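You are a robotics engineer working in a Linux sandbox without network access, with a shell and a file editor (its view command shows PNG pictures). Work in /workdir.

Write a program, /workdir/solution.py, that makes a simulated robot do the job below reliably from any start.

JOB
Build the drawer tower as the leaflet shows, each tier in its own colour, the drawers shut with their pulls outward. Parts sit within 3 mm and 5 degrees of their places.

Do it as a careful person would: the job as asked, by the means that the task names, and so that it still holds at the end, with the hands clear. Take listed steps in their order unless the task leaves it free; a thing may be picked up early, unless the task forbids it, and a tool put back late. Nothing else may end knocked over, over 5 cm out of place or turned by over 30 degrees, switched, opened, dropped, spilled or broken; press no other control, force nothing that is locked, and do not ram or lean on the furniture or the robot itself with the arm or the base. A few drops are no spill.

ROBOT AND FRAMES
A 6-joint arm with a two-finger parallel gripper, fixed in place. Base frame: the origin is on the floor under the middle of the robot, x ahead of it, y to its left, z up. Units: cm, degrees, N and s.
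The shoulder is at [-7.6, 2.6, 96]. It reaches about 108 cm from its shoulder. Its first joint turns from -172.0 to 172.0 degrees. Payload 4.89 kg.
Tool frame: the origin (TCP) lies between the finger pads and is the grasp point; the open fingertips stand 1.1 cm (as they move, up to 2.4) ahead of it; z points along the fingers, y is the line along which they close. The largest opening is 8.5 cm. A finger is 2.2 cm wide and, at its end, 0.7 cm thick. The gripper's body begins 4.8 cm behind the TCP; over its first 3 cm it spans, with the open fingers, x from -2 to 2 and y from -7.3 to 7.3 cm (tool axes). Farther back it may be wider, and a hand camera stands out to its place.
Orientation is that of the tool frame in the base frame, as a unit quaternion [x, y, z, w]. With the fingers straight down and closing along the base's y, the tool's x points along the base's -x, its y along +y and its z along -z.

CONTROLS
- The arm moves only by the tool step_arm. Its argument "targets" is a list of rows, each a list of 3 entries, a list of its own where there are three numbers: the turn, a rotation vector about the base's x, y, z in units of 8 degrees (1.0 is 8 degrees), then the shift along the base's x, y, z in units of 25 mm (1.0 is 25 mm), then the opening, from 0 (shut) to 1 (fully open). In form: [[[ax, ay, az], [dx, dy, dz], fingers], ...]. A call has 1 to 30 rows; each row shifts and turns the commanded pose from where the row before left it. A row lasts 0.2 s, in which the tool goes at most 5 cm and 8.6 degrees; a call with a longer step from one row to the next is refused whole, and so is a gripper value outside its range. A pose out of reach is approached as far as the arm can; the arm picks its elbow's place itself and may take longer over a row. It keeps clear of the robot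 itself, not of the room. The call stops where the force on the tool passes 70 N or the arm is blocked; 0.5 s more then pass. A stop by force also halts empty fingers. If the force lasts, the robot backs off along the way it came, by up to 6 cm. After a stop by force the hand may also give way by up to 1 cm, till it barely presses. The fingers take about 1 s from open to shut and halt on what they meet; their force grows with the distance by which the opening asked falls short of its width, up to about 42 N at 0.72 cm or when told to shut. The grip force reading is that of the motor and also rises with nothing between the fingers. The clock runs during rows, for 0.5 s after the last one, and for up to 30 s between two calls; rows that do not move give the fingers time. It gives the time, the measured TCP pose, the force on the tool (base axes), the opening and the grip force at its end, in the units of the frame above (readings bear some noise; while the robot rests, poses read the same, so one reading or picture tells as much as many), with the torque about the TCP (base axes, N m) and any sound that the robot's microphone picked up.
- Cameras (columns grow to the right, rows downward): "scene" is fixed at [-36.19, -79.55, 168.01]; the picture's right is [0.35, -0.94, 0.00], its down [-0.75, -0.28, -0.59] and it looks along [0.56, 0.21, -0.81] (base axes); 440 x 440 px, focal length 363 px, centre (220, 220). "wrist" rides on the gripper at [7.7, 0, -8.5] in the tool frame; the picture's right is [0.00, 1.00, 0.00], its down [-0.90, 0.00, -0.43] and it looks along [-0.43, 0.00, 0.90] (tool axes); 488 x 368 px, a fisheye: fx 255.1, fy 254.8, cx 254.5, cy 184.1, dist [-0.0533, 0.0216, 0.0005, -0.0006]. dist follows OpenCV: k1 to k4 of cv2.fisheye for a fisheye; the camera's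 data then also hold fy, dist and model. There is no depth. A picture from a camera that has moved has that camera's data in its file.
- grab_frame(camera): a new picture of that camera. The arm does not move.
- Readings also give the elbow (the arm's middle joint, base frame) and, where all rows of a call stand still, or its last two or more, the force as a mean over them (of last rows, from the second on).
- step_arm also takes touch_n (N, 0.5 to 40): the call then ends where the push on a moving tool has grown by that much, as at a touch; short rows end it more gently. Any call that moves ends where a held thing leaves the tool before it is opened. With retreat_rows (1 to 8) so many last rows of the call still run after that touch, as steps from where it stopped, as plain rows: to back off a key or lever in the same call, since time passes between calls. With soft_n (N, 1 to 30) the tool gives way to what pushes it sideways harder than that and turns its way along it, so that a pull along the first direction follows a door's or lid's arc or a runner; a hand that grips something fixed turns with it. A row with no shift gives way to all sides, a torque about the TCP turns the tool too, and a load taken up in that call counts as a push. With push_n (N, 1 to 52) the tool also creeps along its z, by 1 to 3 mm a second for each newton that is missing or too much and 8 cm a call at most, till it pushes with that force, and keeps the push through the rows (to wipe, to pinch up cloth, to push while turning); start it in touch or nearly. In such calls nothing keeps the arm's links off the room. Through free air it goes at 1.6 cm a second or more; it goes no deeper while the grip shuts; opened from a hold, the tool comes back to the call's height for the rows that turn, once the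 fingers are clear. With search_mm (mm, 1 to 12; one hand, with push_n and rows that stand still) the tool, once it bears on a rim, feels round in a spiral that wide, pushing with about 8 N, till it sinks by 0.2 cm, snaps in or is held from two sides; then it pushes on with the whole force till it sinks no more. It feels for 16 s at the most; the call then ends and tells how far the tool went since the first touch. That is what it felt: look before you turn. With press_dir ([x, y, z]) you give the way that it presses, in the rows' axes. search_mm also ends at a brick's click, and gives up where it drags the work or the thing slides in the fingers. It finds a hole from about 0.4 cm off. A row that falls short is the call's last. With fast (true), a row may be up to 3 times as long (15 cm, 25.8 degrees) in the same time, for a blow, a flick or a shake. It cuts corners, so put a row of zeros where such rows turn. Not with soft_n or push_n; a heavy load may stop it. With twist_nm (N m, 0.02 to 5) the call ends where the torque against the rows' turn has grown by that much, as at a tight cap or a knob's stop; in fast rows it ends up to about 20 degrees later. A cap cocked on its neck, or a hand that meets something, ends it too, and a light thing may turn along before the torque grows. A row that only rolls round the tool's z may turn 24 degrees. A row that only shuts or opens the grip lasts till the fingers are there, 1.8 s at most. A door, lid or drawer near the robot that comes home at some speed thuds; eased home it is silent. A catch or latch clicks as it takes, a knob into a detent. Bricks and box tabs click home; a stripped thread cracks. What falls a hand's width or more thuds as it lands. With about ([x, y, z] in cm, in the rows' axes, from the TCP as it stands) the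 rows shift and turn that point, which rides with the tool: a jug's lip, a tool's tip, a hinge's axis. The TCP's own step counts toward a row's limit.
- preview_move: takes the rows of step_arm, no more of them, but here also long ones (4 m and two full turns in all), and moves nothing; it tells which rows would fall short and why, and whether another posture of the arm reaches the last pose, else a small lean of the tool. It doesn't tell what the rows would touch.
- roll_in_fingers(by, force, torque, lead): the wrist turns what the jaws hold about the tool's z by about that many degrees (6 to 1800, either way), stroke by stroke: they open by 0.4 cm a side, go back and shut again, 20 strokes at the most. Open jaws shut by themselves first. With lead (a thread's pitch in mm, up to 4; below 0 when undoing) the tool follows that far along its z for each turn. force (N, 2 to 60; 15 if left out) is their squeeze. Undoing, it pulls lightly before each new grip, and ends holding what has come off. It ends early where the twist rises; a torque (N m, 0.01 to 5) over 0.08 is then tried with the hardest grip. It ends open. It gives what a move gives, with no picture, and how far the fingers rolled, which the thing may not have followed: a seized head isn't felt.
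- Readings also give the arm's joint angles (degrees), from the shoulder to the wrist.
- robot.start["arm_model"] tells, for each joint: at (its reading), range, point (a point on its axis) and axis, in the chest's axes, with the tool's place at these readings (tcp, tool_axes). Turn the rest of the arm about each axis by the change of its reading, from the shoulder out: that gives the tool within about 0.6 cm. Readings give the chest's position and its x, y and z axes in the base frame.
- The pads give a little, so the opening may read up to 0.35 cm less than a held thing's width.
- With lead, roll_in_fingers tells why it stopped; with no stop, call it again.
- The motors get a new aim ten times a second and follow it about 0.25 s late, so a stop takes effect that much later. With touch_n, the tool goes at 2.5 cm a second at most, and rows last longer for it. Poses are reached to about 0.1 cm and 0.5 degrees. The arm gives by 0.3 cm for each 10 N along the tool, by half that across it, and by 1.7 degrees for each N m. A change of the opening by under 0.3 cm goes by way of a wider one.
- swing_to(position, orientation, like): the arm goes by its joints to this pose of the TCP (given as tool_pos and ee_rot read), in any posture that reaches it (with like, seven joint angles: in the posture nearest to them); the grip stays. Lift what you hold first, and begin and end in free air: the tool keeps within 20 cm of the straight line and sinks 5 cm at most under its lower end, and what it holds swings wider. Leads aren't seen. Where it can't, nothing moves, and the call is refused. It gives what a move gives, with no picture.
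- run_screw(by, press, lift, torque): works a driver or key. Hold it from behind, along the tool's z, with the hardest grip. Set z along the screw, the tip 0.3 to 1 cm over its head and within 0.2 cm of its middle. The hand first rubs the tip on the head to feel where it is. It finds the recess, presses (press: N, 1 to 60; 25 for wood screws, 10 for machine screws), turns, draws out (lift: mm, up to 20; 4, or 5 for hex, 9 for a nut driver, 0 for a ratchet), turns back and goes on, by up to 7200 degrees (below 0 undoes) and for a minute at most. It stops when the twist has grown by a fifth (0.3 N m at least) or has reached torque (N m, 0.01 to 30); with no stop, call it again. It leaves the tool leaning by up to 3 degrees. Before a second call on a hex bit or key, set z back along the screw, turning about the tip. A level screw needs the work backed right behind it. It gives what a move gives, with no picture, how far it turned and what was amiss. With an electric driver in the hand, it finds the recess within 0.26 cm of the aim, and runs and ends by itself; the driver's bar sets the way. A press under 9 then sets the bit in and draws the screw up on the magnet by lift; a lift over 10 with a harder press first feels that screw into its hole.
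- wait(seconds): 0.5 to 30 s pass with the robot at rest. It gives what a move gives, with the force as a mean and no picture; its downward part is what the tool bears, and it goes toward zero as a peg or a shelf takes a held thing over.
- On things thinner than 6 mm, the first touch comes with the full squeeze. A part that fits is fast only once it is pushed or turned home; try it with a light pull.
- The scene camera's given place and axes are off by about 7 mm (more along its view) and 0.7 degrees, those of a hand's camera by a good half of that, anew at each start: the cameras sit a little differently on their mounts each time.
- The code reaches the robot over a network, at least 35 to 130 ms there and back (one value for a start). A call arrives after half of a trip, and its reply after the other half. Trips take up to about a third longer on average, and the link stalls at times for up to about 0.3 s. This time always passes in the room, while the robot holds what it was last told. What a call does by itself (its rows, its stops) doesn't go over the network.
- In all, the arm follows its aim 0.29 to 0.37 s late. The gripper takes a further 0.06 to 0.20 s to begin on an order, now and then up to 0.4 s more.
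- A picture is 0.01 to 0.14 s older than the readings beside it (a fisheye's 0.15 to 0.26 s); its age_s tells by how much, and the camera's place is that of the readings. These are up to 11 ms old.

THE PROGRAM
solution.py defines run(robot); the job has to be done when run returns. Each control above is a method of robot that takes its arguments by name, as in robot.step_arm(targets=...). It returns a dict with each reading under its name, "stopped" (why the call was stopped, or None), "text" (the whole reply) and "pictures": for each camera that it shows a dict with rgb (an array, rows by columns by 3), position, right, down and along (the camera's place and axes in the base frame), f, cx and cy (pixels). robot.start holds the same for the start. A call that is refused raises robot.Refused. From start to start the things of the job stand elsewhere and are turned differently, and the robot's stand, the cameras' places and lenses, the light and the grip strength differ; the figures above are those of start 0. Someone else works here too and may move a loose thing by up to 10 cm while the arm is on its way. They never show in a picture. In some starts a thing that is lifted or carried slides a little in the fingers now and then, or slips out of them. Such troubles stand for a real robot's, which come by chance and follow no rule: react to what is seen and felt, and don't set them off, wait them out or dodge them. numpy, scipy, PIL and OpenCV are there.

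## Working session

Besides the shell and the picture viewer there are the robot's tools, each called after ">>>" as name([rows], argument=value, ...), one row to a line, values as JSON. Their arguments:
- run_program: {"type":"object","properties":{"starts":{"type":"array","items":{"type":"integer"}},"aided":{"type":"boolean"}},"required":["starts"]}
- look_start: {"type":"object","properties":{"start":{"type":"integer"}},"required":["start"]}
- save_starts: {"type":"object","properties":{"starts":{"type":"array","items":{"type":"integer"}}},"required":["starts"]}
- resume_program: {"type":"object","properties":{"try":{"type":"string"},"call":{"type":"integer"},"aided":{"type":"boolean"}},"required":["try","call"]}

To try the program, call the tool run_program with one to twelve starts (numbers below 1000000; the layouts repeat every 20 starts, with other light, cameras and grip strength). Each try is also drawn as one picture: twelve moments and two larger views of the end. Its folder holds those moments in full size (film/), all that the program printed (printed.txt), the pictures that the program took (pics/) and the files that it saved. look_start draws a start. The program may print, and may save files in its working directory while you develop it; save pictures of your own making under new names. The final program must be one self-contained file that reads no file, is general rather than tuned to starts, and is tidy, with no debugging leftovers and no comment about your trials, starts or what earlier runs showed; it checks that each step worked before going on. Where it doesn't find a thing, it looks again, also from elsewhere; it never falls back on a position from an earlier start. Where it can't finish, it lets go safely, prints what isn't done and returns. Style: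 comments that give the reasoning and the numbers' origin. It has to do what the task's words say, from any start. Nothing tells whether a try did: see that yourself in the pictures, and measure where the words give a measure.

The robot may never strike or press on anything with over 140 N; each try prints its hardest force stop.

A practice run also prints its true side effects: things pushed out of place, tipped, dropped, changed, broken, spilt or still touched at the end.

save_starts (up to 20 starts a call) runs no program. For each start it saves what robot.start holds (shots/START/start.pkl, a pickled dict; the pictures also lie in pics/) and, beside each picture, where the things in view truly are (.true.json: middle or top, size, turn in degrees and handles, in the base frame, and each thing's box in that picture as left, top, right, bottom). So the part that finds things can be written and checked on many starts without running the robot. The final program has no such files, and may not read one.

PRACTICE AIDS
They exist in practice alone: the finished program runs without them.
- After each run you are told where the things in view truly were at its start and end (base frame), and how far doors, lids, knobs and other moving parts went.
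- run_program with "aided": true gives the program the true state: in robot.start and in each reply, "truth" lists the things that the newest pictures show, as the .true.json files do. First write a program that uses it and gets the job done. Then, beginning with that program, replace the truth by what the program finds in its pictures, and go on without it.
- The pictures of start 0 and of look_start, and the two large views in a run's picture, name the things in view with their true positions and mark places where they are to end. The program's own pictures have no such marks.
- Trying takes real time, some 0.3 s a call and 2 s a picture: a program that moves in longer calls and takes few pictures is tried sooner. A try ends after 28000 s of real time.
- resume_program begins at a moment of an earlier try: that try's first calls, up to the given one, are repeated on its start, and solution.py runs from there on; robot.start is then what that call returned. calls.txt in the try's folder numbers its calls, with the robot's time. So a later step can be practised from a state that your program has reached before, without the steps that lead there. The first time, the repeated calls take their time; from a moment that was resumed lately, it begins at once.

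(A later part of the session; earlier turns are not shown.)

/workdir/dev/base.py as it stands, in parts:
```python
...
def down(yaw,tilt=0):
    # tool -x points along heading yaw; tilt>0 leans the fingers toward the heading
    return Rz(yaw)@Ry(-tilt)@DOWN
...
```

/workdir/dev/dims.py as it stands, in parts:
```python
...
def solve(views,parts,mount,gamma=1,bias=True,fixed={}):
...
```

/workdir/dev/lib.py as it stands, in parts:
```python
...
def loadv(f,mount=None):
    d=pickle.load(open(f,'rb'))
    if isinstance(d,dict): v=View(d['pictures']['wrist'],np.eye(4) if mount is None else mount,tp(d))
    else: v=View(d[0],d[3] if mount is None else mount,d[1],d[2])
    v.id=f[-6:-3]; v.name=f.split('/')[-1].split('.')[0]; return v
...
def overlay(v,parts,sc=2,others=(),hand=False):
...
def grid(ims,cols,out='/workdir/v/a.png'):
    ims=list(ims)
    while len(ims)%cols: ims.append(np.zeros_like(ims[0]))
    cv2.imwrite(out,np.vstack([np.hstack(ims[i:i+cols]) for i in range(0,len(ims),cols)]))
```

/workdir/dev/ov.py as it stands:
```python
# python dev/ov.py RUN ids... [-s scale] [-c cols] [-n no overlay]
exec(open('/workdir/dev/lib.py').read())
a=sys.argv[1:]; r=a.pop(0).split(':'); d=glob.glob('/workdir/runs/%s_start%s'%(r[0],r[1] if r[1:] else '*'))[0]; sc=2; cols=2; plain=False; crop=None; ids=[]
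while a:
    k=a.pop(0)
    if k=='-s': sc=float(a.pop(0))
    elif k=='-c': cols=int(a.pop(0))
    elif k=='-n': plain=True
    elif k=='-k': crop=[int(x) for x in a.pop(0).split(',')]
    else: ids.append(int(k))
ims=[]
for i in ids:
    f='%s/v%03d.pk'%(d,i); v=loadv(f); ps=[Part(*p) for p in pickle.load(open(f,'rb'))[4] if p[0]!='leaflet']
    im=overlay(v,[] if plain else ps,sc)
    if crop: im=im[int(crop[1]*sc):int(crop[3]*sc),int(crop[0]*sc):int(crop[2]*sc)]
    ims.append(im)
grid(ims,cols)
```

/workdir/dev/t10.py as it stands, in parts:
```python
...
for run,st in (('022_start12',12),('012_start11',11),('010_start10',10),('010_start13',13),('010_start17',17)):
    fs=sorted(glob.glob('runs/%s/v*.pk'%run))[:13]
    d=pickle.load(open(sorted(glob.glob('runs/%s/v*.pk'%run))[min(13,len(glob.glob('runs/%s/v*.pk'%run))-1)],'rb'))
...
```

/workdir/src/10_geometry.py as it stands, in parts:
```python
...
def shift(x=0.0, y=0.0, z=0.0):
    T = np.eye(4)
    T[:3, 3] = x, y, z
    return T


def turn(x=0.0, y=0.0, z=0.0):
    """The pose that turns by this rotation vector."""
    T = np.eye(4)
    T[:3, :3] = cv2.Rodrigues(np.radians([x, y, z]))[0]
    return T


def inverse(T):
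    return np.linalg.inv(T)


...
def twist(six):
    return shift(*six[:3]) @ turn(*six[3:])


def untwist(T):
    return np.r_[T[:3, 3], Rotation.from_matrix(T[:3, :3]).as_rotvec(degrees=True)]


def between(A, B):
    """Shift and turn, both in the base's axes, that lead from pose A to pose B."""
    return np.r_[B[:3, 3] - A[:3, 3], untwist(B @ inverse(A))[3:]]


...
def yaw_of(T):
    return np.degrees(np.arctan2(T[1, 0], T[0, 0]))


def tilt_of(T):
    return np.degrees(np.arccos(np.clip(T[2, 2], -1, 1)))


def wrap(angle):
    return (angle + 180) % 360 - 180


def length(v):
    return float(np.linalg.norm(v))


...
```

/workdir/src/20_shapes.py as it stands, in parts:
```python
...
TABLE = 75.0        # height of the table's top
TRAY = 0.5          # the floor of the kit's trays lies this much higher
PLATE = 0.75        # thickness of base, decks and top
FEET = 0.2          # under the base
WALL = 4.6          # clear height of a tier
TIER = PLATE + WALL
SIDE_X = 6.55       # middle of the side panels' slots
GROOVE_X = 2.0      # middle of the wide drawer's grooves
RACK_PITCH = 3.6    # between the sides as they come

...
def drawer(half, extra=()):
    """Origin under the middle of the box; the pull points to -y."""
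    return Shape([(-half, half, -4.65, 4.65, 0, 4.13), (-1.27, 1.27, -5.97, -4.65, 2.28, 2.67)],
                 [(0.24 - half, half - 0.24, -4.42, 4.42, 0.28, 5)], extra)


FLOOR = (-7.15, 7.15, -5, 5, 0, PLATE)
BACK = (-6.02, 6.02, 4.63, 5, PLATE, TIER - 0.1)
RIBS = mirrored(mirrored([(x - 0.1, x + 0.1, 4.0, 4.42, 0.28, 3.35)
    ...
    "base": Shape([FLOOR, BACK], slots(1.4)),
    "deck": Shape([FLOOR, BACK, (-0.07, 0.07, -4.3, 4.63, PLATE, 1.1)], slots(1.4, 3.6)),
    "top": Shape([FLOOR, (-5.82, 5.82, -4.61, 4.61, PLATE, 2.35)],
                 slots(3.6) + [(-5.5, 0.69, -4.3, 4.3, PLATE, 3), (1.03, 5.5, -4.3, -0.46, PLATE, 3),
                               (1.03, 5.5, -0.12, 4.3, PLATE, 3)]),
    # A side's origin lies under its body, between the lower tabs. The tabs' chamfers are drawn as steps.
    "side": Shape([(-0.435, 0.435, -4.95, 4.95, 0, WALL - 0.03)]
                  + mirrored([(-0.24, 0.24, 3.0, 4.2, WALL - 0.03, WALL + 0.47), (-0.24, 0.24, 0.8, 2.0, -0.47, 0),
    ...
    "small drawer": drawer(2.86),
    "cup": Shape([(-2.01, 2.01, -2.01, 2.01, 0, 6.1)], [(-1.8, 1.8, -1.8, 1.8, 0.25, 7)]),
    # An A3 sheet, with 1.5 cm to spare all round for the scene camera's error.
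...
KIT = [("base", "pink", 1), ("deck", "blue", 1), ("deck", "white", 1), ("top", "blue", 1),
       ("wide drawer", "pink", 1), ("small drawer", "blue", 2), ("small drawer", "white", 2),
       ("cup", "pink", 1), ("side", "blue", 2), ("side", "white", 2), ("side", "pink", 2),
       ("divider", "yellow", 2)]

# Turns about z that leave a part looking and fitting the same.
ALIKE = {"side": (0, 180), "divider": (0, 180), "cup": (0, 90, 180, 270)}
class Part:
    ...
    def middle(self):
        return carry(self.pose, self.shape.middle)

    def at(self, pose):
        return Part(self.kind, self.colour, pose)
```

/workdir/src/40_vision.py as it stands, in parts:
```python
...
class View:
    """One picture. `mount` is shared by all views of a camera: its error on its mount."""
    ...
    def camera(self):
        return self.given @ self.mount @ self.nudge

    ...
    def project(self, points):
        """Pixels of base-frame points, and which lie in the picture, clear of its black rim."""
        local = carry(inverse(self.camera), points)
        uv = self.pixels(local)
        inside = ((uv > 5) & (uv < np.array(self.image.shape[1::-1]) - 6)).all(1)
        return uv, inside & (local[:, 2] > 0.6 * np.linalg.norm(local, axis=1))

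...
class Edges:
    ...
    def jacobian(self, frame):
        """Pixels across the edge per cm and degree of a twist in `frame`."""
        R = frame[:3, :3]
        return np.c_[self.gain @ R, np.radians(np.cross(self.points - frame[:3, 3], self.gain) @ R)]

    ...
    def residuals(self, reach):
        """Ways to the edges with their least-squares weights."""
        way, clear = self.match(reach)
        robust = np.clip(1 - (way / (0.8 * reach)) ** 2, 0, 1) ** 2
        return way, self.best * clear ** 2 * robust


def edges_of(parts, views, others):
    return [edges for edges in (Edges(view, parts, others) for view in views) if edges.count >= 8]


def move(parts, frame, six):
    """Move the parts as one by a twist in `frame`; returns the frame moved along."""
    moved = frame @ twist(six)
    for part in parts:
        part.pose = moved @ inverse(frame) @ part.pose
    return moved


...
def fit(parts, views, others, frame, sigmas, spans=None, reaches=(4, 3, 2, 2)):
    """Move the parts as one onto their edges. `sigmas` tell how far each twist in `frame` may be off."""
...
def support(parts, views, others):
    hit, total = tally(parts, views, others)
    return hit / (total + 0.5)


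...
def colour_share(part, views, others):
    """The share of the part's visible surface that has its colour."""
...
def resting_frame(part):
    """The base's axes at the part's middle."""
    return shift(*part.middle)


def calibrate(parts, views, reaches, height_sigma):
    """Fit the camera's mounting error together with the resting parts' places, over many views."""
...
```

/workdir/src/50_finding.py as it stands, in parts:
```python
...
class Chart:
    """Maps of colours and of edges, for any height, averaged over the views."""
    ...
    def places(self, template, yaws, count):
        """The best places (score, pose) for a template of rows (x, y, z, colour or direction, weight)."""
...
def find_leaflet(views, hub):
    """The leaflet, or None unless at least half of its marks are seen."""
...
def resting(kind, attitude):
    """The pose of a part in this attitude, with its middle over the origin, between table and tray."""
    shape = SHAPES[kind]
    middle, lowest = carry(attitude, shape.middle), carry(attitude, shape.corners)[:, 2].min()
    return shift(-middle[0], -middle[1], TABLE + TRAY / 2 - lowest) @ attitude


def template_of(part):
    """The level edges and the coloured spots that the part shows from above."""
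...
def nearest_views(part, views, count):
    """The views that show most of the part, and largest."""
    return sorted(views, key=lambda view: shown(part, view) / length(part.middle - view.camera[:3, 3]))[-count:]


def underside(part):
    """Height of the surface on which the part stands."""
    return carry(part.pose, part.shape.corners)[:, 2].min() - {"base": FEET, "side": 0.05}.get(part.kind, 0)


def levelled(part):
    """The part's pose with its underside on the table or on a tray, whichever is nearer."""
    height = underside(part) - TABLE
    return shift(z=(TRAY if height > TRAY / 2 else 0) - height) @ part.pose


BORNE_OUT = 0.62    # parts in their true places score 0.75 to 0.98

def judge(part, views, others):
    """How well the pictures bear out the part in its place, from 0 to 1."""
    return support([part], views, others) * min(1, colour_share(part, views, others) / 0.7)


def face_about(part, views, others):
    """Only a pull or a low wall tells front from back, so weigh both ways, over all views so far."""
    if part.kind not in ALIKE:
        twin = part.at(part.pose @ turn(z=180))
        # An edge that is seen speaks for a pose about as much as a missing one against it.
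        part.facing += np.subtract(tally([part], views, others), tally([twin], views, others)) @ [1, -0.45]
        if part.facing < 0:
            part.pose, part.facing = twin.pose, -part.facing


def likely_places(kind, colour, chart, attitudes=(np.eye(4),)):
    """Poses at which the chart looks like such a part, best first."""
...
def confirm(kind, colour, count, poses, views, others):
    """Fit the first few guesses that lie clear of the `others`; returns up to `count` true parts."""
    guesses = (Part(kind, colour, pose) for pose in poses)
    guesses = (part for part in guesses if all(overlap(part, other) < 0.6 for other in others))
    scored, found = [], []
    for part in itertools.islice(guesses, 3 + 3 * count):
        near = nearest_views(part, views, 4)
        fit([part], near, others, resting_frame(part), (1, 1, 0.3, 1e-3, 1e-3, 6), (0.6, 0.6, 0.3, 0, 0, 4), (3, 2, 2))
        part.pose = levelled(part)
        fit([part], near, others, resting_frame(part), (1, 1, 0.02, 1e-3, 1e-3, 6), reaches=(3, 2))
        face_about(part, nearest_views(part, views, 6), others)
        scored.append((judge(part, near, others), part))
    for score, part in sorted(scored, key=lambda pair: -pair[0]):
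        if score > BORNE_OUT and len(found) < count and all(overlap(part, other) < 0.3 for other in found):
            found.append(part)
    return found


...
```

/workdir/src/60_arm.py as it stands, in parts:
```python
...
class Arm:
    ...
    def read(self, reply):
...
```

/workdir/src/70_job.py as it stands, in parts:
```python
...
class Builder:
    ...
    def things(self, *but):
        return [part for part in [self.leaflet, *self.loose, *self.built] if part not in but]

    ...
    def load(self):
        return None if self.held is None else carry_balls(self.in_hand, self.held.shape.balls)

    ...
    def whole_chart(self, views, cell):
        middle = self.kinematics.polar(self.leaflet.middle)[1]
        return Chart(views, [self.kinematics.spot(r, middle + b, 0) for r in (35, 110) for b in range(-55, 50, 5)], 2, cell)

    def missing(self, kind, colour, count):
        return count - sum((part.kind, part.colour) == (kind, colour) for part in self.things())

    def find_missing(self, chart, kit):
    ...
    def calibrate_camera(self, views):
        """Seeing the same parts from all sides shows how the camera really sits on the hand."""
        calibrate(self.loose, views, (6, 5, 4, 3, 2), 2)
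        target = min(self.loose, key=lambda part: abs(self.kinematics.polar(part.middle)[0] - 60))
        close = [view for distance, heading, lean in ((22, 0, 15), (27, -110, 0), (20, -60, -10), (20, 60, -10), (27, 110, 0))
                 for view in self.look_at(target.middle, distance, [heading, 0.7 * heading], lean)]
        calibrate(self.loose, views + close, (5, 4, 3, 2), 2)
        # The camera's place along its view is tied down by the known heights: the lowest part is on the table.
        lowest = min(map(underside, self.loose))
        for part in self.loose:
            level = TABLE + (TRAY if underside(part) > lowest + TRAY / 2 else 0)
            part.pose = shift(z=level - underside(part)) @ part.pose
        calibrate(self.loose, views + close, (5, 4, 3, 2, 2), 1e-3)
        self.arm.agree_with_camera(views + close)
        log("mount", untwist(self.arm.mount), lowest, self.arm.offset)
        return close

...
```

View /workdir/v/a.png

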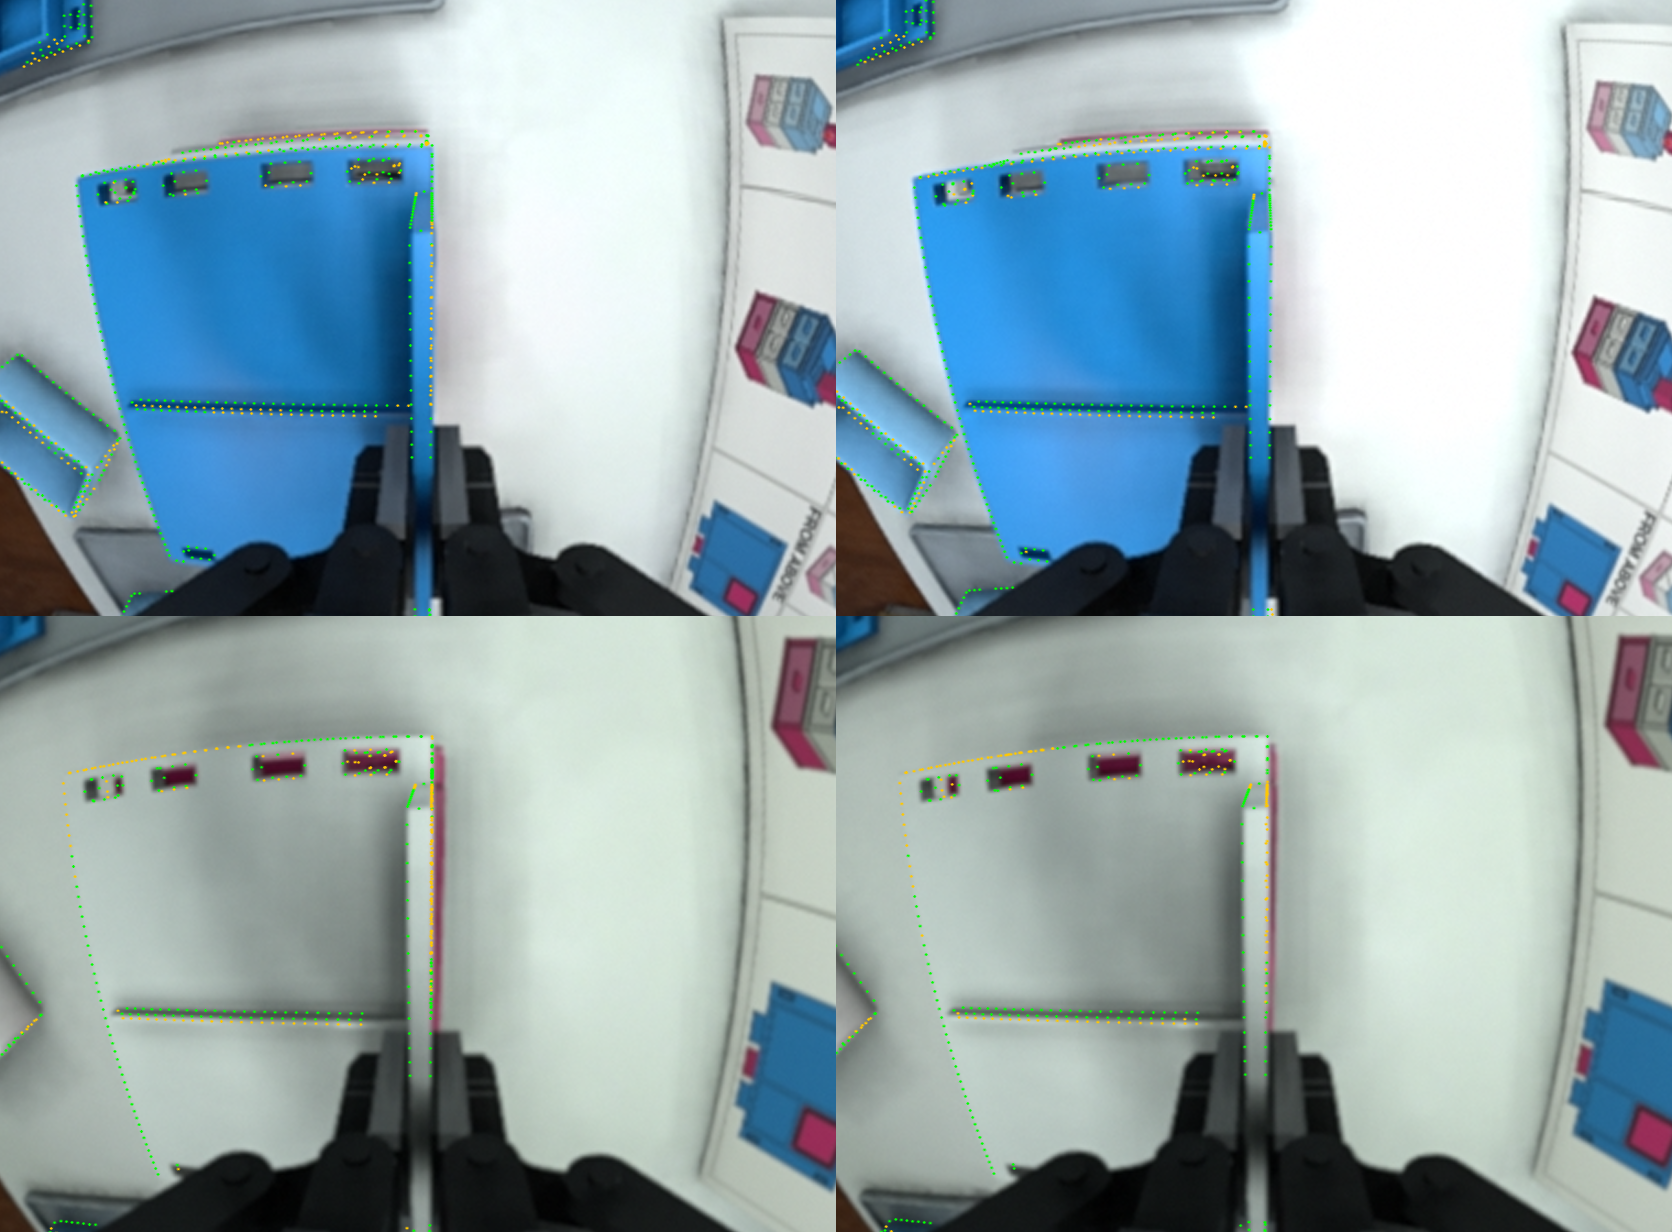

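```bash
cd /workdir && cat > dev/t11.py <<'E'
exec(open('/workdir/dev/lib.py').read())
for run in sys.argv[1:]:
    fs=sorted(glob.glob('runs/%s/v*.pk'%run))
    D=[pickle.load(open(f,'rb')) for f in fs]
    mount=D[-1][3].copy(); m0=mount.copy()
    V=[loadv(f,mount) for f in fs]
    # every resting part in every view; one Part per resting period
    inst=[]; per=[]
    for d in D[13:]:
        here=[]
        for k,c,P in d[4]:
            if k=='leaflet': continue
            m=[q for q in inst if (q.kind,q.colour)==(k,c) and length(between(q.p0,P)[:3])<.6]
            if not m:
                q=Part(k,c,P); q.p0=P; q.views=[]; inst.append(q); m=[q]
            here.append(m[0])
        per.append(here)
    per=[per[0]]*13+per
    for v,h in zip(V,per):
        v.parts=h
        for q in h: q.views.append(v)
    use=[q for q in inst if len(q.views)>=6 and q.pose[2,3]<77]
    def cal(views,reaches,hs=1e-3,ns=(.03,.06)):
        size=6+6*(len(use)+len(views))
        st=1/np.r_[[0.5]*3,[0.6]*3,[5,5,hs,1e-3,1e-3,20]*len(use),([ns[0]]*3+[ns[1]]*3)*len(views)]**2
        for reach in reaches:
            now=np.r_[untwist(mount),np.zeros(6*len(use)),*[untwist(v.nudge) for v in views]]
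            N,r=np.diag(st),-st*now
            for i,p in enumerate(use):
                for j,v in enumerate(views):
                    if p not in v.parts or length(p.middle-v.camera[:3,3])>45: continue
                    for e in edges_of([p],[v],[q for q in v.parts if q is not p]):
                        way,w=e.residuals(reach)
                        if w.sum()<.2*e.best.sum(): continue
                        oc=-e.jacobian(v.camera); S=np.c_[oc,e.jacobian(resting_frame(p)),oc]
                        ix=(6*np.array([0,1+i,1+len(use)+j])[:,None]+range(6)).ravel()
                        N[np.ix_(ix,ix)]+=.2*S.T@(S*w[:,None]); r[ix]+=.2*S.T@(w*way)
            s=np.linalg.solve(N,r).reshape(-1,6); mount[:]=mount@twist(s[0])
            for p,x in zip(use,s[1:]): move([p],resting_frame(p),x)
            for v,x in zip(views,s[1+len(use):]): v.nudge=v.nudge@twist(x)
        return np.sqrt(np.diag(np.linalg.inv(N)))[:6]
    print(run,'run  ',untwist(m0))
    sg=cal(V[:13],(3,2,2,2)); print('survey, all parts',untwist(mount),sg)
    sg=cal(V,(3,2,2,2)); print('all views        ',untwist(mount),sg)
    print('nudge rms',np.sqrt(np.mean([untwist(v.nudge)**2 for v in V],0)),'mean',np.mean([untwist(v.nudge) for v in V],0))
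    sg=cal(V,(2,2,2),hs=1); print('free heights     ',untwist(mount),sg)
    print([(p.kind[:4],round(p.pose[2,3]-p.p0[2,3],2)) for p in use])
E
python dev/t11.py 023_start14 023_start12; python dev/ov.py 023:15 1 2 3 4 5 6 7 8 -s 0.85 -c 4 -n
```

```text
023_start14 run   [ 0.22  0.44  0.22  0.53 -0.13 -0.25]
survey, all parts [ 0.21  0.43  0.24  0.52 -0.1  -0.26] [0.02 0.02 0.01 0.04 0.04 0.04]
all views         [ 0.2   0.38  0.3   0.48 -0.1  -0.28] [0.01 0.01 0.01 0.02 0.02 0.02]
nudge rms [0.01 0.01 0.02 0.03 0.02 0.02] mean [ 0.  0.  0.  0. -0. -0.]
free heights      [ 0.19  0.4   0.23  0.46 -0.08 -0.28] [0.01 0.03 0.06 0.02 0.02 0.02]
[('base', np.float64(-0.01)), ('deck', np.float64(0.1)), ('deck', np.float64(0.07)), ('top', np.float64(0.07)), ('wide', np.float64(0.1)), ('smal', np.float64(0.12)), ('smal', np.float64(0.1)), ('smal', np.float64(0.07)), ('smal', np.float64(0.08)), ('cup', np.float64(0.1)), ('side', np.float64(0.09)), ('side', np.float64(0.07)), ('side', np.float64(0.08)), ('side', np.float64(0.08)), ('side', np.float64(0.07)), ('side', np.float64(0.04)), ('divi', np.float64(0.03)), ('divi', np.float64(0.0)), ('base', np.float64(0.05)), ('side', np.float64(0.05)), ('side', np.float64(0.03)), ('wide', np.float64(0.16)), ('divi', np.float64(0.11)), ('divi', np.float64(-0.24))]
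023_start12 run   [ 0.1  -0.13 -0.52 -0.44  0.18 -0.12]
survey, all parts [ 0.09 -0.11 -0.51 -0.41  0.19 -0.13] [0.02 0.02 0.02 0.05 0.04 0.04]
all views         [ 0.09 -0.12 -0.47 -0.37  0.18 -0.15] [0.01 0.01 0.01 0.02 0.02 0.02]
nudge rms [0.01 0.01 0.02 0.02 0.02 0.02] mean [ 0. -0. -0. -0.  0. -0.]
free heights      [ 0.09 -0.1  -0.51 -0.39  0.19 -0.15] [0.01 0.03 0.05 0.02 0.02 0.02]
[('base', np.float64(-0.03)), ('deck', np.float64(0.01)), ('deck', np.float64(0.02)), ('top', np.float64(0.02)), ('wide', np.float64(0.04)), ('smal', np.float64(0.04)), ('smal', np.float64(0.07)), ('smal', np.float64(0.05)), ('smal', np.float64(0.04)), ('cup', np.float64(0.13)), ('side', np.float64(0.06)), ('side', np.float64(0.06)), ('side', np.float64(0.06)), ('side', np.float64(0.06)), ('side', np.float64(0.06)), ('side', np.float64(0.01)), ('divi', np.float64(-0.01)), ('divi', np.float64(-0.01)), ('base', np.float64(0.01)), ('side', np.float64(0.02)), ('side', np.float64(-0.02)), ('wide', np.float64(0.14)), ('divi', np.float64(0.09)), ('divi', np.float64(-1.9))]
```

View /workdir/v/a.png

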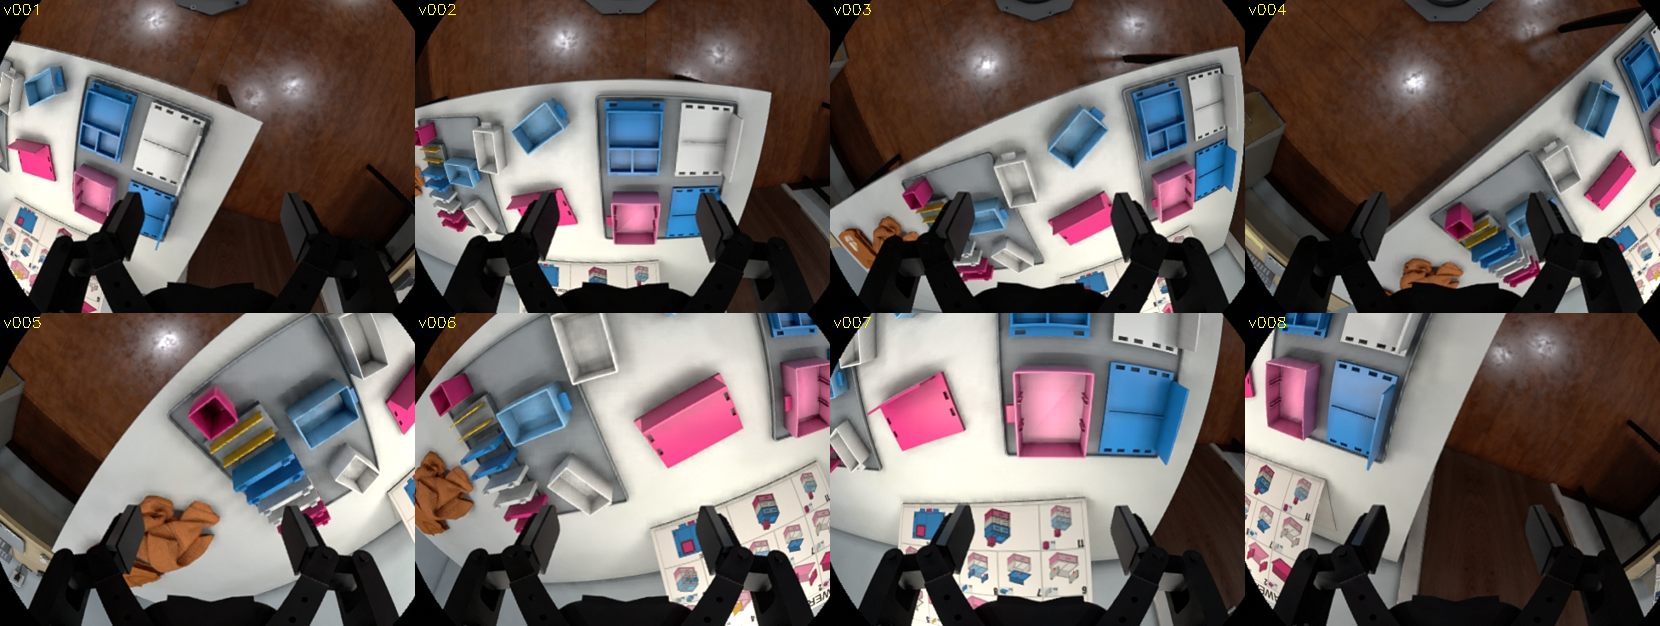

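```bash
cd /workdir && for r in 021_start12 022_start12 023_start12; do grep -A42 'STEP 3 ' runs/$r/log.txt | grep 'seat\|slid\|check\|built' | cut -c1-120| head -12; echo; done
cat > dev/t12.py <<'E'
exec(open('/workdir/dev/lib.py').read())
fs=sorted(glob.glob('runs/023_start15/v*.pk'))
d=pickle.load(open(fs[-1],'rb')); V=[loadv(f,np.eye(4)) for f in fs[:8]]
ch=Chart(V,[[45,-67,0]],45,.5)
m=Part('base','pink',resting('base',np.eye(4)))
for s,P in ch.places(template_of(m),range(0,360,5),10):
    p=m.at(P@m.pose); near=nearest_views(p,V,4); o=[]
    fit([p],near,o,resting_frame(p),(1,1,.3,1e-3,1e-3,6),(.6,.6,.3,0,0,4),(3,2,2)); z=underside(p); p.pose=levelled(p)
    fit([p],near,o,resting_frame(p),(1,1,.02,1e-3,1e-3,6),reaches=(3,2))
    print(round(s,2),P[:2,3],round(yaw_of(P)),'->',p.pose[:3,3],round(z,2),round(yaw_of(p.pose)),round(support([p],near,o),2),round(colour_share(p,near,o),2))
E
python dev/t12.py
```

```text
  built pink base 0.79 [ 0.03  0.07  0.   -0.    0.    0.14] +- [0.01 0.05 0.18]
  slid None [ 0.02 -0.1   0.49  0.02  0.19 -0.13]
  seat [-0.   -0.09  0.1   0.02  0.19 -0.13] 0.27
  built pink base 0.81 [ 0.03 -0.08  0.04 -0.   -0.   -0.2 ] +- [0.01 0.01 0.12]
  check 28 pink wide drawer 0.93 [ 0.07  0.03  0.08 -0.04 -0.36 -0.09]
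  built pink base 0.83 [-0.04  0.07 -0.02 -0.    0.   -0.3 ] +- [0.01 0.01 0.12]
  built pink wide drawer 0.93 [-0.03 -0.03  0.08  0.   -0.    0.5 ] +- [0.01 0.01 0.08]
  seat [ 0.01  0.01  0.12  0.31 -0.02 -0.31] 0.28
  built pink base 0.79 [ 0.01 -0.07 -0.02 -0.   -0.    0.29] +- [0.01 0.01 0.11]
  built pink wide drawer 0.82 [-0.    0.06  0.01 -0.   -0.   -0.49] +- [0.01 0.01 0.08]
  check 32 yellow divider 0.75 [ 0.05 -0.03  0.    0.43 -0.06  0.3 ]
  built pink base 0.81 [ 0.04  0.02  0.02 -0.   -0.    0.05] +- [0.01 0.01 0.11]

  built pink base 0.83 [ 0.01  0.07  0.   -0.    0.    0.11] +- [0.01 0.04 0.17]
  slid stopped in row 6: the force on the tool changed by as much as was asked; the commanded pose now lies on the row's
  seat [-0.01 -0.04  0.1   0.13  0.1  -0.07] 0.26
  built pink base 0.85 [-0.01 -0.06  0.04 -0.   -0.   -0.06] +- [0.01 0.01 0.12]
  check 28 pink wide drawer 0.93 [ 0.05  0.05  0.06  0.13 -0.27  0.05]
  built pink base 0.81 [ 0.01  0.03 -0.   -0.   -0.   -0.21] +- [0.01 0.01 0.12]
  built pink wide drawer 0.88 [-0.05 -0.05  0.08  0.   -0.    0.23] +- [0.01 0.01 0.08]
  seat [ 0.01  0.01  0.07  0.07 -0.02 -0.06] 0.27
  built pink base 0.85 [ 0.   -0.04 -0.   -0.   -0.    0.3 ] +- [0.01 0.01 0.11]
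  built pink wide drawer 0.82 [ 0.01  0.04  0.01 -0.    0.   -0.3 ] +- [0.01 0.01 0.08]
  check 32 yellow divider 0.7 [ 0.05 -0.01 -0.    0.44  0.01  0.04]
  built pink base 0.81 [ 0.03  0.   -0.   -0.   -0.   -0.21] +- [0.01 0.01 0.11]

  built pink base 0.82 [ 0.02  0.07  0.   -0.    0.    0.07] +- [0.01 0.04 0.18]
  slid None [-0.05 -0.09  0.61 -0.12  0.08  0.02]
  seat [-0.04 -0.11  0.13 -0.16 -0.02  0.02] 0.26
  built pink base 0.85 [-0.   -0.05 -0.01  0.    0.   -0.23] +- [0.01 0.02 0.12]
  check 28 pink wide drawer 0.94 [ 0.01 -0.02  0.1   0.18 -0.03  0.42]
  built pink base 0.77 [-0.02  0.02  0.   -0.   -0.   -0.03] +- [0.01 0.01 0.11]
  built pink wide drawer 0.93 [-0.01 -0.04  0.11  0.   -0.    0.15] +- [0.01 0.01 0.09]
  seat [ 0.08  0.02  0.08 -0.03  0.03  0.09] 0.3
  built pink base 0.86 [ 0.03 -0.02  0.   -0.    0.   -0.04] +- [0.01 0.01 0.12]
  built pink wide drawer 0.88 [ 0.03  0.    0.01 -0.    0.   -0.19] +- [0.01 0.01 0.09]
  check 32 yellow divider 0.56 [ 0.02 -0.    0.01  0.45 -0.01  0.32]
  built pink base 0.74 [-0.02  0.    0.02 -0.    0.    0.1 ] +- [0.01 0.01 0.11]

0.8 [ 45. -67.] 55 -> [ 44.99 -67.81  75.18] 74.38 58 0.55 0.92
0.75 [ 61.  -53.5] -40 -> [ 60.72 -53.37  75.19] 74.74 -45 0.42 0.87
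0.72 [ 61.5 -53. ] 135 -> [ 61.11 -52.88  75.2 ] 74.85 134 0.47 0.92
0.69 [ 61. -52.] -140 -> [ 60.33 -52.29  75.21] 74.89 -136 0.43 0.75
0.67 [ 44.  -66.5] -120 -> [ 43.55 -66.8   75.2 ] 74.68 -121 0.34 0.75
0.61 [ 58.5 -50.5] 140 -> [ 58.47 -50.18  75.19] 74.87 134 0.36 0.66
0.6 [ 59.  -53.5] -25 -> [ 59.23 -53.04  75.2 ] 74.83 -29 0.41 0.79
0.58 [ 59.  -52.5] 45 -> [ 59.54 -51.81  75.2 ] 74.92 44 0.44 0.7
0.57 [ 61.5 -51. ] 115 -> [ 60.86 -50.56  75.2 ] 74.79 120 0.38 0.73
0.57 [ 62. -54.] 45 -> [ 61.78 -53.79  75.21] 75.17 44 0.41 0.73
```

```bash
cd /workdir && python - <<'E'
p='src/20_shapes.py'; s=open(p).read()
s=s.replace("PLATE = 0.75        # thickness of base, decks and top","PLATE = 0.8         # thickness of base, decks and top")
s=s.replace('''TIER = PLATE + WALL
''','''TIER = PLATE + WALL
ROUNDED = 0.03      # edges are rounded, so they appear this much lower
FACE = PLATE - ROUNDED
''')
s=s.replace("(-half, half, -4.65, 4.65, 0, 4.13)","(-half, half, -4.65, 4.65, 0, 4.2 - ROUNDED)")
s=s.replace("FLOOR = (-7.15, 7.15, -5, 5, 0, PLATE)","FLOOR = (-7.15, 7.15, -5, 5, 0, FACE)")
s=s.replace("BACK = (-6.02, 6.02, 4.63, 5, PLATE, TIER - 0.1)","BACK = (-6.02, 6.02, 4.63, 5, FACE, 5.3 - ROUNDED)")
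s=s.replace("(-0.07, 0.07, -4.3, 4.63, PLATE, 1.1)","(-0.05, 0.05, -4.3, 4.63, FACE, 1.1)")
s=s.replace("4.61, PLATE, 2.35)","4.61, FACE, 2.4 - ROUNDED)").replace("4.3, PLATE, 3)","4.3, FACE, 3)").replace("-0.46, PLATE, 3)","-0.46, FACE, 3)")
s=s.replace("WALL - 0.03","WALL - ROUNDED").replace("2.01, 0, 6.1)]","2.01, 0, 6.2 - ROUNDED)]")
open(p,'w').write(s)

p='src/50_finding.py'; s=open(p).read()
s=s.replace('"side": 0.05}','"side": 0.1}')
old=s[s.index('def levelled'):s.index('BORNE_OUT =')]
new='''def levelled(part, level=None):
    """The part's pose with its underside at this level, or else on the table or a tray, whichever is nearer."""
    height = underside(part) - TABLE
    return shift(z=(TRAY * (height > TRAY / 2) if level is None else level) - height) @ part.pose


'''
s=s.replace(old,new)
old=s[s.index('    for part in itertools.islice(guesses'):s.index('    for score, part in sorted(scored')]
new='''    for guess in itertools.islice(guesses, 3 + 3 * count):
        near = nearest_views(guess, views, 4)
        both = [guess.at(levelled(guess, level)) for level in (0, TRAY)]
        for part in both:
            fit([part], near, others, resting_frame(part), (1, 1, 0.02, 1e-3, 1e-3, 6), (0.7, 0.7, 0, 0, 0, 4), (3, 2, 2))
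        part = max(both, key=lambda part: support([part], near, others))
        face_about(part, nearest_views(part, views, 6), others)
        scored.append((judge(part, near, others), part))
'''
s=s.replace(old,new)
open(p,'w').write(s)

p='src/70_job.py'; s=open(p).read()
old=s[s.index("        # The camera's place along its view"):s.index('        calibrate(self.loose, views + close, (5, 4, 3, 2, 2), 1e-3)')]
new='''        lowest = min(map(underside, self.loose))
        for part in self.loose:     # the known heights tie down the camera's place along its view
            part.pose = levelled(part)
'''
s=s.replace(old,new)
open(p,'w').write(s)
E
cat > dev/t13.py <<'E'
# offline replay of take_stock on saved surveys
exec(open('/workdir/dev/lib.py').read())
def log(*a): pass
def truth(st):
    out={}
    for f in glob.glob('/workdir/shots/%d/pics/*.true.json'%(st%20)):
        for t in json.load(open(f))['things']: out[tuple(t['centre'])]=t
    return list(out.values())
class R: pass
for run in sys.argv[1:]:
    t0=time.time(); st=int(run.split('start')[1]); r=R(); r.start=pickle.load(open('shots/%d/start.pkl'%(st%20),'rb'))
    b=Builder(r); fs=sorted(glob.glob('runs/%s/v*.pk'%run))[:13]
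    V=[loadv(f,b.arm.mount) for f in fs]; b.views=V[:8]
    b.leaflet=find_leaflet([View(r.start['pictures']['scene'],np.eye(4))],b.kinematics.hub)
    b.find_missing(b.whole_chart(V[:8],.5),KIT[:5]); first=[p.kind for p in b.loose]
    if len(V)>8:
        it=iter(V[8:]); b.look_at=lambda *a:[v for v in [next(it,None)] if v]
        b.calibrate_camera(V[:8]); b.find_missing(b.whole_chart(V,.35),KIT)
        err=[]
        for t in truth(st):
            p=min(b.loose,key=lambda p:length(p.middle-t['centre'])); d=p.middle-t['centre']; y=wrap(yaw_of(p.pose)-t['yaw'])
            if p.kind in ALIKE: y=wrap(2*y)/2
            if length(d)>.2 or abs(y)>1.5: err.append((t['name'],d.round(2),round(y)))
        sc=sorted((round(judge(p,nearest_views(p,V,4),b.things(p)),2),str(p)) for p in b.loose)
        print(run,len(first),'missing',[k for k in KIT if b.missing(*k)],err,[(float(a),c) for a,c in sc[:3]],untwist(b.arm.mount),round(time.time()-t0))
    else: print(run,first)
E
(python dev/t13.py 023_start15 023_start14 022_start12 010_start10 009_start0 009_start1 009_start2 009_start3 009_start4 &  python dev/t13.py 012_start11 010_start13 010_start17 009_start5 009_start6 009_start7 009_start8 009_start9; wait)
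```

```text
012_start11 5 missing [] [('side panel', array([-0.05,  0.24, -0.03]), 0), ('side panel', array([-0.01, -0.29, -0.48]), 0), ('deck', array([ 0.07,  0.17, -0.56]), 0), ('side panel', array([ 0.02,  0.2 , -0.02]), 0), ('deck', array([ 0.12,  0.08, -0.56]), 0), ('side panel', array([ 0.01, -0.15, -0.47]), 0)] [(0.72, 'pink base'), (0.73, 'pink cup'), (0.83, 'blue side')] [ 0.   -0.14 -0.43 -0.33  0.59 -0.28] 48
010_start13 5 missing [] [('divider', array([-0.15, -0.21,  0.04]), 0)] [(0.86, 'pink side'), (0.87, 'blue side'), (0.87, 'pink wide drawer')] [ 0.15  0.38  0.06 -0.01  0.08  0.46] 31
010_start17 5 missing [] [('divider', array([-0.19, -0.3 ,  0.04]), 0)] [(0.82, 'pink side'), (0.85, 'white side'), (0.85, 'white side')] [-0.06 -0.11  0.12 -0.14 -0.04 -0.21] 30
009_start5 ['base', 'deck', 'deck', 'top', 'wide drawer']
009_start6 ['base', 'deck', 'deck', 'top', 'wide drawer']
009_start7 ['base', 'deck', 'deck', 'top', 'wide drawer']
009_start8 ['base', 'deck', 'deck', 'top', 'wide drawer']
009_start9 ['base', 'deck', 'deck', 'top', 'wide drawer']
023_start15 4 missing [] [('side panel', array([-0.18,  0.08,  0.  ]), -2), ('side panel', array([-0.14, -0.65, -0.5 ]), -1), ('divider', array([-0.71, -0.62,  0.04]), 0), ('divider', array([0.43, 0.34, 0.04]), 0)] [(0.8, 'yellow divider'), (0.81, 'pink side'), (0.84, 'yellow divider')] [ 0.23  0.02 -0.57  0.26  0.29 -0.11] 49
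023_start14 5 missing [] [] [(0.74, 'white small drawer'), (0.78, 'blue small drawer'), (0.78, 'pink side')] [ 0.22  0.45  0.21  0.53 -0.13 -0.25] 30
022_start12 5 missing [] [] [(0.79, 'pink side'), (0.84, 'blue side'), (0.84, 'white side')] [ 0.09 -0.12 -0.54 -0.43  0.18 -0.12] 28
010_start10 5 missing [] [('divider', array([-0.  ,  0.29,  0.04]), 0)] [(0.84, 'pink side'), (0.86, 'blue side'), (0.86, 'blue side')] [ 0.38 -0.36  0.6  -0.05  0.08 -0.3 ] 26
009_start0 ['deck', 'deck', 'top', 'wide drawer']
009_start1 ['base', 'deck', 'deck', 'top', 'wide drawer']
009_start2 ['base', 'deck', 'deck', 'top', 'wide drawer']
009_start3 ['base', 'deck', 'deck', 'top', 'wide drawer']
009_start4 ['base', 'deck', 'wide drawer']
```

```bash
cd /workdir && cat > dev/t14.py <<'E'
exec(open('/workdir/dev/lib.py').read())
def log(*a): pass
class R: pass
for run in sys.argv[1:]:
    st=int(run.split('start')[1]); r=R(); r.start=pickle.load(open('shots/%d/start.pkl'%(st%20),'rb'))
    b=Builder(r); fs=sorted(glob.glob('runs/%s/v*.pk'%run))[:13]
    V=[loadv(f,b.arm.mount) for f in fs]; b.views=V[:8]
    b.leaflet=find_leaflet([View(r.start['pictures']['scene'],np.eye(4))],b.kinematics.hub)
    b.find_missing(b.whole_chart(V[:8],.5),KIT[:5])
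    def show(t): print(t,untwist(b.arm.mount),np.array([underside(p)-75 for p in b.loose]),np.array([support([p],nearest_views(p,V[:8],4),b.things(p)) for p in b.loose]))
    print(run,[p.kind for p in b.loose]); show('start')
    calibrate(b.loose,V[:8],(6,5,4,3,2),2); show('8 views')
    calibrate(b.loose,V,(5,4,3,2),2); show('13 views')
    calibrate(b.loose,V,(5,4,3,2),2); show('13 again')
    calibrate(b.loose,V,(5,4,3,2),2); show('13 again')
E
python dev/t14.py 012_start11 010_start10 & python dev/t14.py 023_start15 010_start13; wait
```

```text
012_start11 ['base', 'deck', 'deck', 'top', 'wide drawer']
start [0. 0. 0. 0. 0. 0.] [-0.01 -0.03 -0.02 -0.03 -0.02] [0.68 0.79 0.92 0.94 0.83]
8 views [-0.01 -0.58  0.26 -0.42  0.49 -0.2 ] [-0.99 -0.62 -0.56 -0.58 -1.11] [0.91 0.95 0.92 0.94 0.94]
13 views [ 0.02 -0.38  0.06 -0.41  0.54 -0.2 ] [-0.79 -0.32 -0.3  -0.23 -0.75] [0.91 0.96 0.91 0.94 0.94]
13 again [-0.02 -0.27 -0.19 -0.4   0.58 -0.2 ] [-0.5  -0.05 -0.01  0.05 -0.47] [0.92 0.95 0.91 0.94 0.94]
13 again [-0.01 -0.22 -0.31 -0.4   0.55 -0.18] [-0.39  0.09  0.11  0.16 -0.36] [0.9  0.96 0.9  0.94 0.94]
010_start10 ['base', 'deck', 'deck', 'top', 'wide drawer']
start [0. 0. 0. 0. 0. 0.] [0.53 0.52 0.51 0.52 0.51] [0.95 0.74 0.77 0.8  0.77]
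8 views [ 0.4  -0.2   0.48 -0.03  0.15 -0.33] [0.12 0.74 0.7  0.66 0.7 ] [0.94 0.94 0.92 0.95 0.92]
13 views [ 0.36 -0.36  0.59 -0.04  0.11 -0.29] [-0.01  0.59  0.53  0.55  0.57] [0.94 0.94 0.91 0.95 0.92]
13 again [ 0.36 -0.36  0.59 -0.04  0.11 -0.29] [-0.01  0.59  0.53  0.55  0.57] [0.94 0.94 0.91 0.95 0.92]
13 again [ 0.36 -0.36  0.59 -0.04  0.11 -0.29] [-0.01  0.59  0.53  0.55  0.56] [0.94 0.94 0.92 0.95 0.92]
023_start15 ['deck', 'deck', 'top', 'wide drawer']
start [0. 0. 0. 0. 0. 0.] [-0.03 -0.   -0.01 -0.02] [0.87 0.87 0.91 0.87]
8 views [ 0.22  0.01 -0.32  0.27  0.31 -0.11] [0.25 0.28 0.2  0.19] [0.93 0.92 0.95 0.89]
13 views [ 0.22  0.03 -0.57  0.3   0.29 -0.1 ] [0.48 0.52 0.49 0.46] [0.92 0.92 0.95 0.89]
13 again [ 0.22  0.03 -0.56  0.3   0.29 -0.1 ] [0.48 0.52 0.49 0.46] [0.92 0.91 0.95 0.89]
13 again [ 0.22  0.03 -0.57  0.3   0.29 -0.1 ] [0.48 0.52 0.49 0.46] [0.92 0.92 0.96 0.88]
010_start13 ['base', 'deck', 'deck', 'top', 'wide drawer']
start [0. 0. 0. 0. 0. 0.] [-0.07  0.49  0.5   0.51  0.5 ] [0.75 0.85 0.81 0.87 0.81]
8 views [ 0.26  0.46  0.11 -0.02  0.11  0.39] [-0.05  0.5   0.46  0.43  0.5 ] [0.97 0.96 0.91 0.93 0.92]
13 views [ 0.15  0.4   0.04 -0.    0.08  0.46] [0.01 0.51 0.53 0.52 0.53] [0.96 0.95 0.91 0.94 0.92]
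13 again [ 0.15  0.4   0.04 -0.    0.08  0.46] [0.01 0.52 0.53 0.52 0.53] [0.96 0.95 0.91 0.94 0.92]
13 again [ 0.15  0.4   0.04 -0.    0.08  0.46] [0.01 0.52 0.53 0.52 0.53] [0.96 0.95 0.91 0.94 0.92]
```

```bash
cd /workdir && python - <<'E'
p='src/40_vision.py'; s=open(p).read()
s=s.replace('''    """The base's axes at the part's middle."""
    return shift(*part.middle)''','''    """Level axes at the part's middle, with y along the part's own."""
    along = part.pose[:3, 1 if abs(part.pose[2, 1]) < 0.7 else 2]
    return shift(*part.middle) @ turn(z=np.degrees(np.arctan2(-along[0], along[1])))''')
open(p,'w').write(s)

p='src/50_finding.py'; s=open(p).read()
old=s[s.index('        both = [guess.at'):s.index('        face_about(part, nearest_views(part, views, 6), others)')]
new='''        racked = kind in RACKED and tilt_of(guess.pose) < 20      # the racks stand on a tray
        tries = [guess.at(levelled(guess, level)) for level in ((TRAY,) if racked else (0, TRAY))]
        for part in tries:      # little more than its ends tells a thin part's place along its length
            fit([part], near, others, resting_frame(part), (1, 1, 0.02, 1e-3, 1e-3, 6),
                (0.7, 1.5 if racked else 0.7, 0, 0, 0, 4), (3, 2, 2))
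        part = max(tries, key=lambda part: support([part], near, others))
'''
s=s.replace(old,new)
open(p,'w').write(s)
p='src/20_shapes.py'; s=open(p).read()
s=s.replace('''# Turns about z that''','''RACKED = ("side", "divider")    # these cannot stand by themselves

# Turns about z that''')
open(p,'w').write(s)

p='src/70_job.py'; s=open(p).read()
old=s[s.index("        lowest = min(map(underside"):s.index('        calibrate(self.loose, views + close, (5, 4, 3, 2, 2), 1e-3)')]
new='''        # The camera's height shows least well. But most of these parts lie on a tray, which ties it down.
        rise = TABLE + TRAY - np.median([underside(part) for part in self.loose if part.kind != "base"])
        self.arm.mount[:3, 3] += rise * views[0].given[2, :3]
        for part in self.loose:
            part.pose = levelled(part.at(shift(z=rise) @ part.pose))
'''
s=s.replace(old,new).replace("untwist(self.arm.mount), lowest,","untwist(self.arm.mount), rise,")
open(p,'w').write(s)
E
(python dev/t13.py 023_start15 023_start14 022_start12 010_start10  &  python dev/t13.py 012_start11 010_start13 010_start17 ; wait)
```

```text
012_start11 5 missing [] [] [(0.81, 'pink cup'), (0.85, 'white side'), (0.87, 'blue side')] [-0.01 -0.09 -0.66 -0.42  0.55 -0.25] 29
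010_start13 5 missing [] [] [(0.83, 'pink side'), (0.86, 'pink wide drawer'), (0.87, 'blue side')] [ 0.15  0.38  0.06 -0.01  0.08  0.46] 25
010_start17 5 missing [('divider', 'yellow', 2)] [('divider', array([ 0.2 , -0.23,  0.04]), -2), ('divider', array([ 2.3 , -2.33,  0.04]), -2)] [(0.67, 'yellow divider'), (0.83, 'pink side'), (0.84, 'white side')] [-0.06 -0.11  0.12 -0.14 -0.04 -0.21] 28
023_start15 4 missing [('divider', 'yellow', 2)] [('side panel', array([-0.21,  0.1 ,  0.  ]), -2), ('divider', array([ 2.22, -2.6 ,  1.3 ]), 0), ('divider', array([-2.96,  3.46,  1.29]), 89)] [(0.79, 'pink side'), (0.85, 'pink side'), (0.86, 'white small drawer')] [ 0.23  0.02 -0.57  0.26  0.29 -0.11] 32
023_start14 5 missing [] [('small drawer', array([-0.17, -0.14, -0.01]), 0), ('small drawer', array([-0.04,  0.17,  0.49]), 0)] [(0.65, 'white small drawer'), (0.75, 'white small drawer'), (0.78, 'pink cup')] [ 0.22  0.45  0.21  0.53 -0.13 -0.25] 29
022_start12 5 missing [] [] [(0.79, 'pink side'), (0.83, 'blue side'), (0.84, 'white side')] [ 0.09 -0.12 -0.54 -0.43  0.18 -0.12] 28
010_start10 5 missing [] [('divider', array([-0.01,  0.26,  0.04]), 0), ('divider', array([ 2.99, -0.14,  0.04]), 0)] [(0.84, 'pink side'), (0.85, 'blue side'), (0.85, 'blue side')] [ 0.38 -0.36  0.6  -0.05  0.08 -0.3 ] 29
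```

```bash
cd /workdir && cat > dev/t15.py <<'E'
exec(open('/workdir/dev/lib.py').read())
ims=[]
for run,m in (('023_start15',[0.23,0.02,-0.57,0.26,0.29,-0.11]),('010_start17',[-0.06,-0.11,0.12,-0.14,-0.04,-0.21])):
    st=int(run.split('start')[1]); T={}
    for f in glob.glob('/workdir/shots/%d/pics/*.true.json'%st):
        for t in json.load(open(f))['things']: T[tuple(t['centre'])]=t
    D=[Part('divider','yellow',shift(*t['centre'][:2],75.5)@turn(z=t['yaw'])) for t in T.values() if t['name']=='divider']
    V=[loadv(f,twist(m)) for f in sorted(glob.glob('runs/%s/v*.pk'%run))[:13]]
    for v in nearest_views(D[0],V,4):
        u=v.project(D[0].middle[None])[0][0].astype(int); x=np.clip(u[0]-50,0,388); y=np.clip(u[1]-50,0,268)
        ims.append(overlay(v,D,4)[y*4:y*4+400,x*4:x*4+400])
    ch=Chart(V,D[0].middle,20,.35)
    for P in likely_places('divider','yellow',ch)[:5]: print(run,[untwist(inverse(d.pose)@P)[[0,1,5]] for d in D])
grid(ims,4)
E
python dev/t15.py
```

```text
023_start15 [array([ 2.  , -0.29, -1.  ]), array([-0.97, -0.35, -1.  ])]
023_start15 [array([-0.8 ,  0.76, -1.  ]), array([-3.77,  0.69, -1.  ])]
023_start15 [array([  -1.07,    4.71, -106.  ]), array([  -4.05,    4.64, -106.  ])]
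023_start15 [array([ -4.64, -11.67,   4.  ]), array([ -7.61, -11.73,   4.  ])]
023_start15 [array([-8.5 ,  0.96, -1.  ]), array([-11.48,   0.9 ,  -1.  ])]
010_start17 [array([ 2.23, -0.18,  0.  ]), array([-0.74, -0.18,  0.  ])]
010_start17 [array([-0.99,  0.57, -5.  ]), array([-3.96,  0.57, -5.  ])]
010_start17 [array([ -4.7 , -12.06,   0.  ]), array([ -7.67, -12.06,   0.  ])]
010_start17 [array([  3.96, -12.3 ,   0.  ]), array([  0.99, -12.3 ,   0.  ])]
010_start17 [array([ -0.49,   4.53, -90.  ]), array([ -3.46,   4.53, -90.  ])]
```

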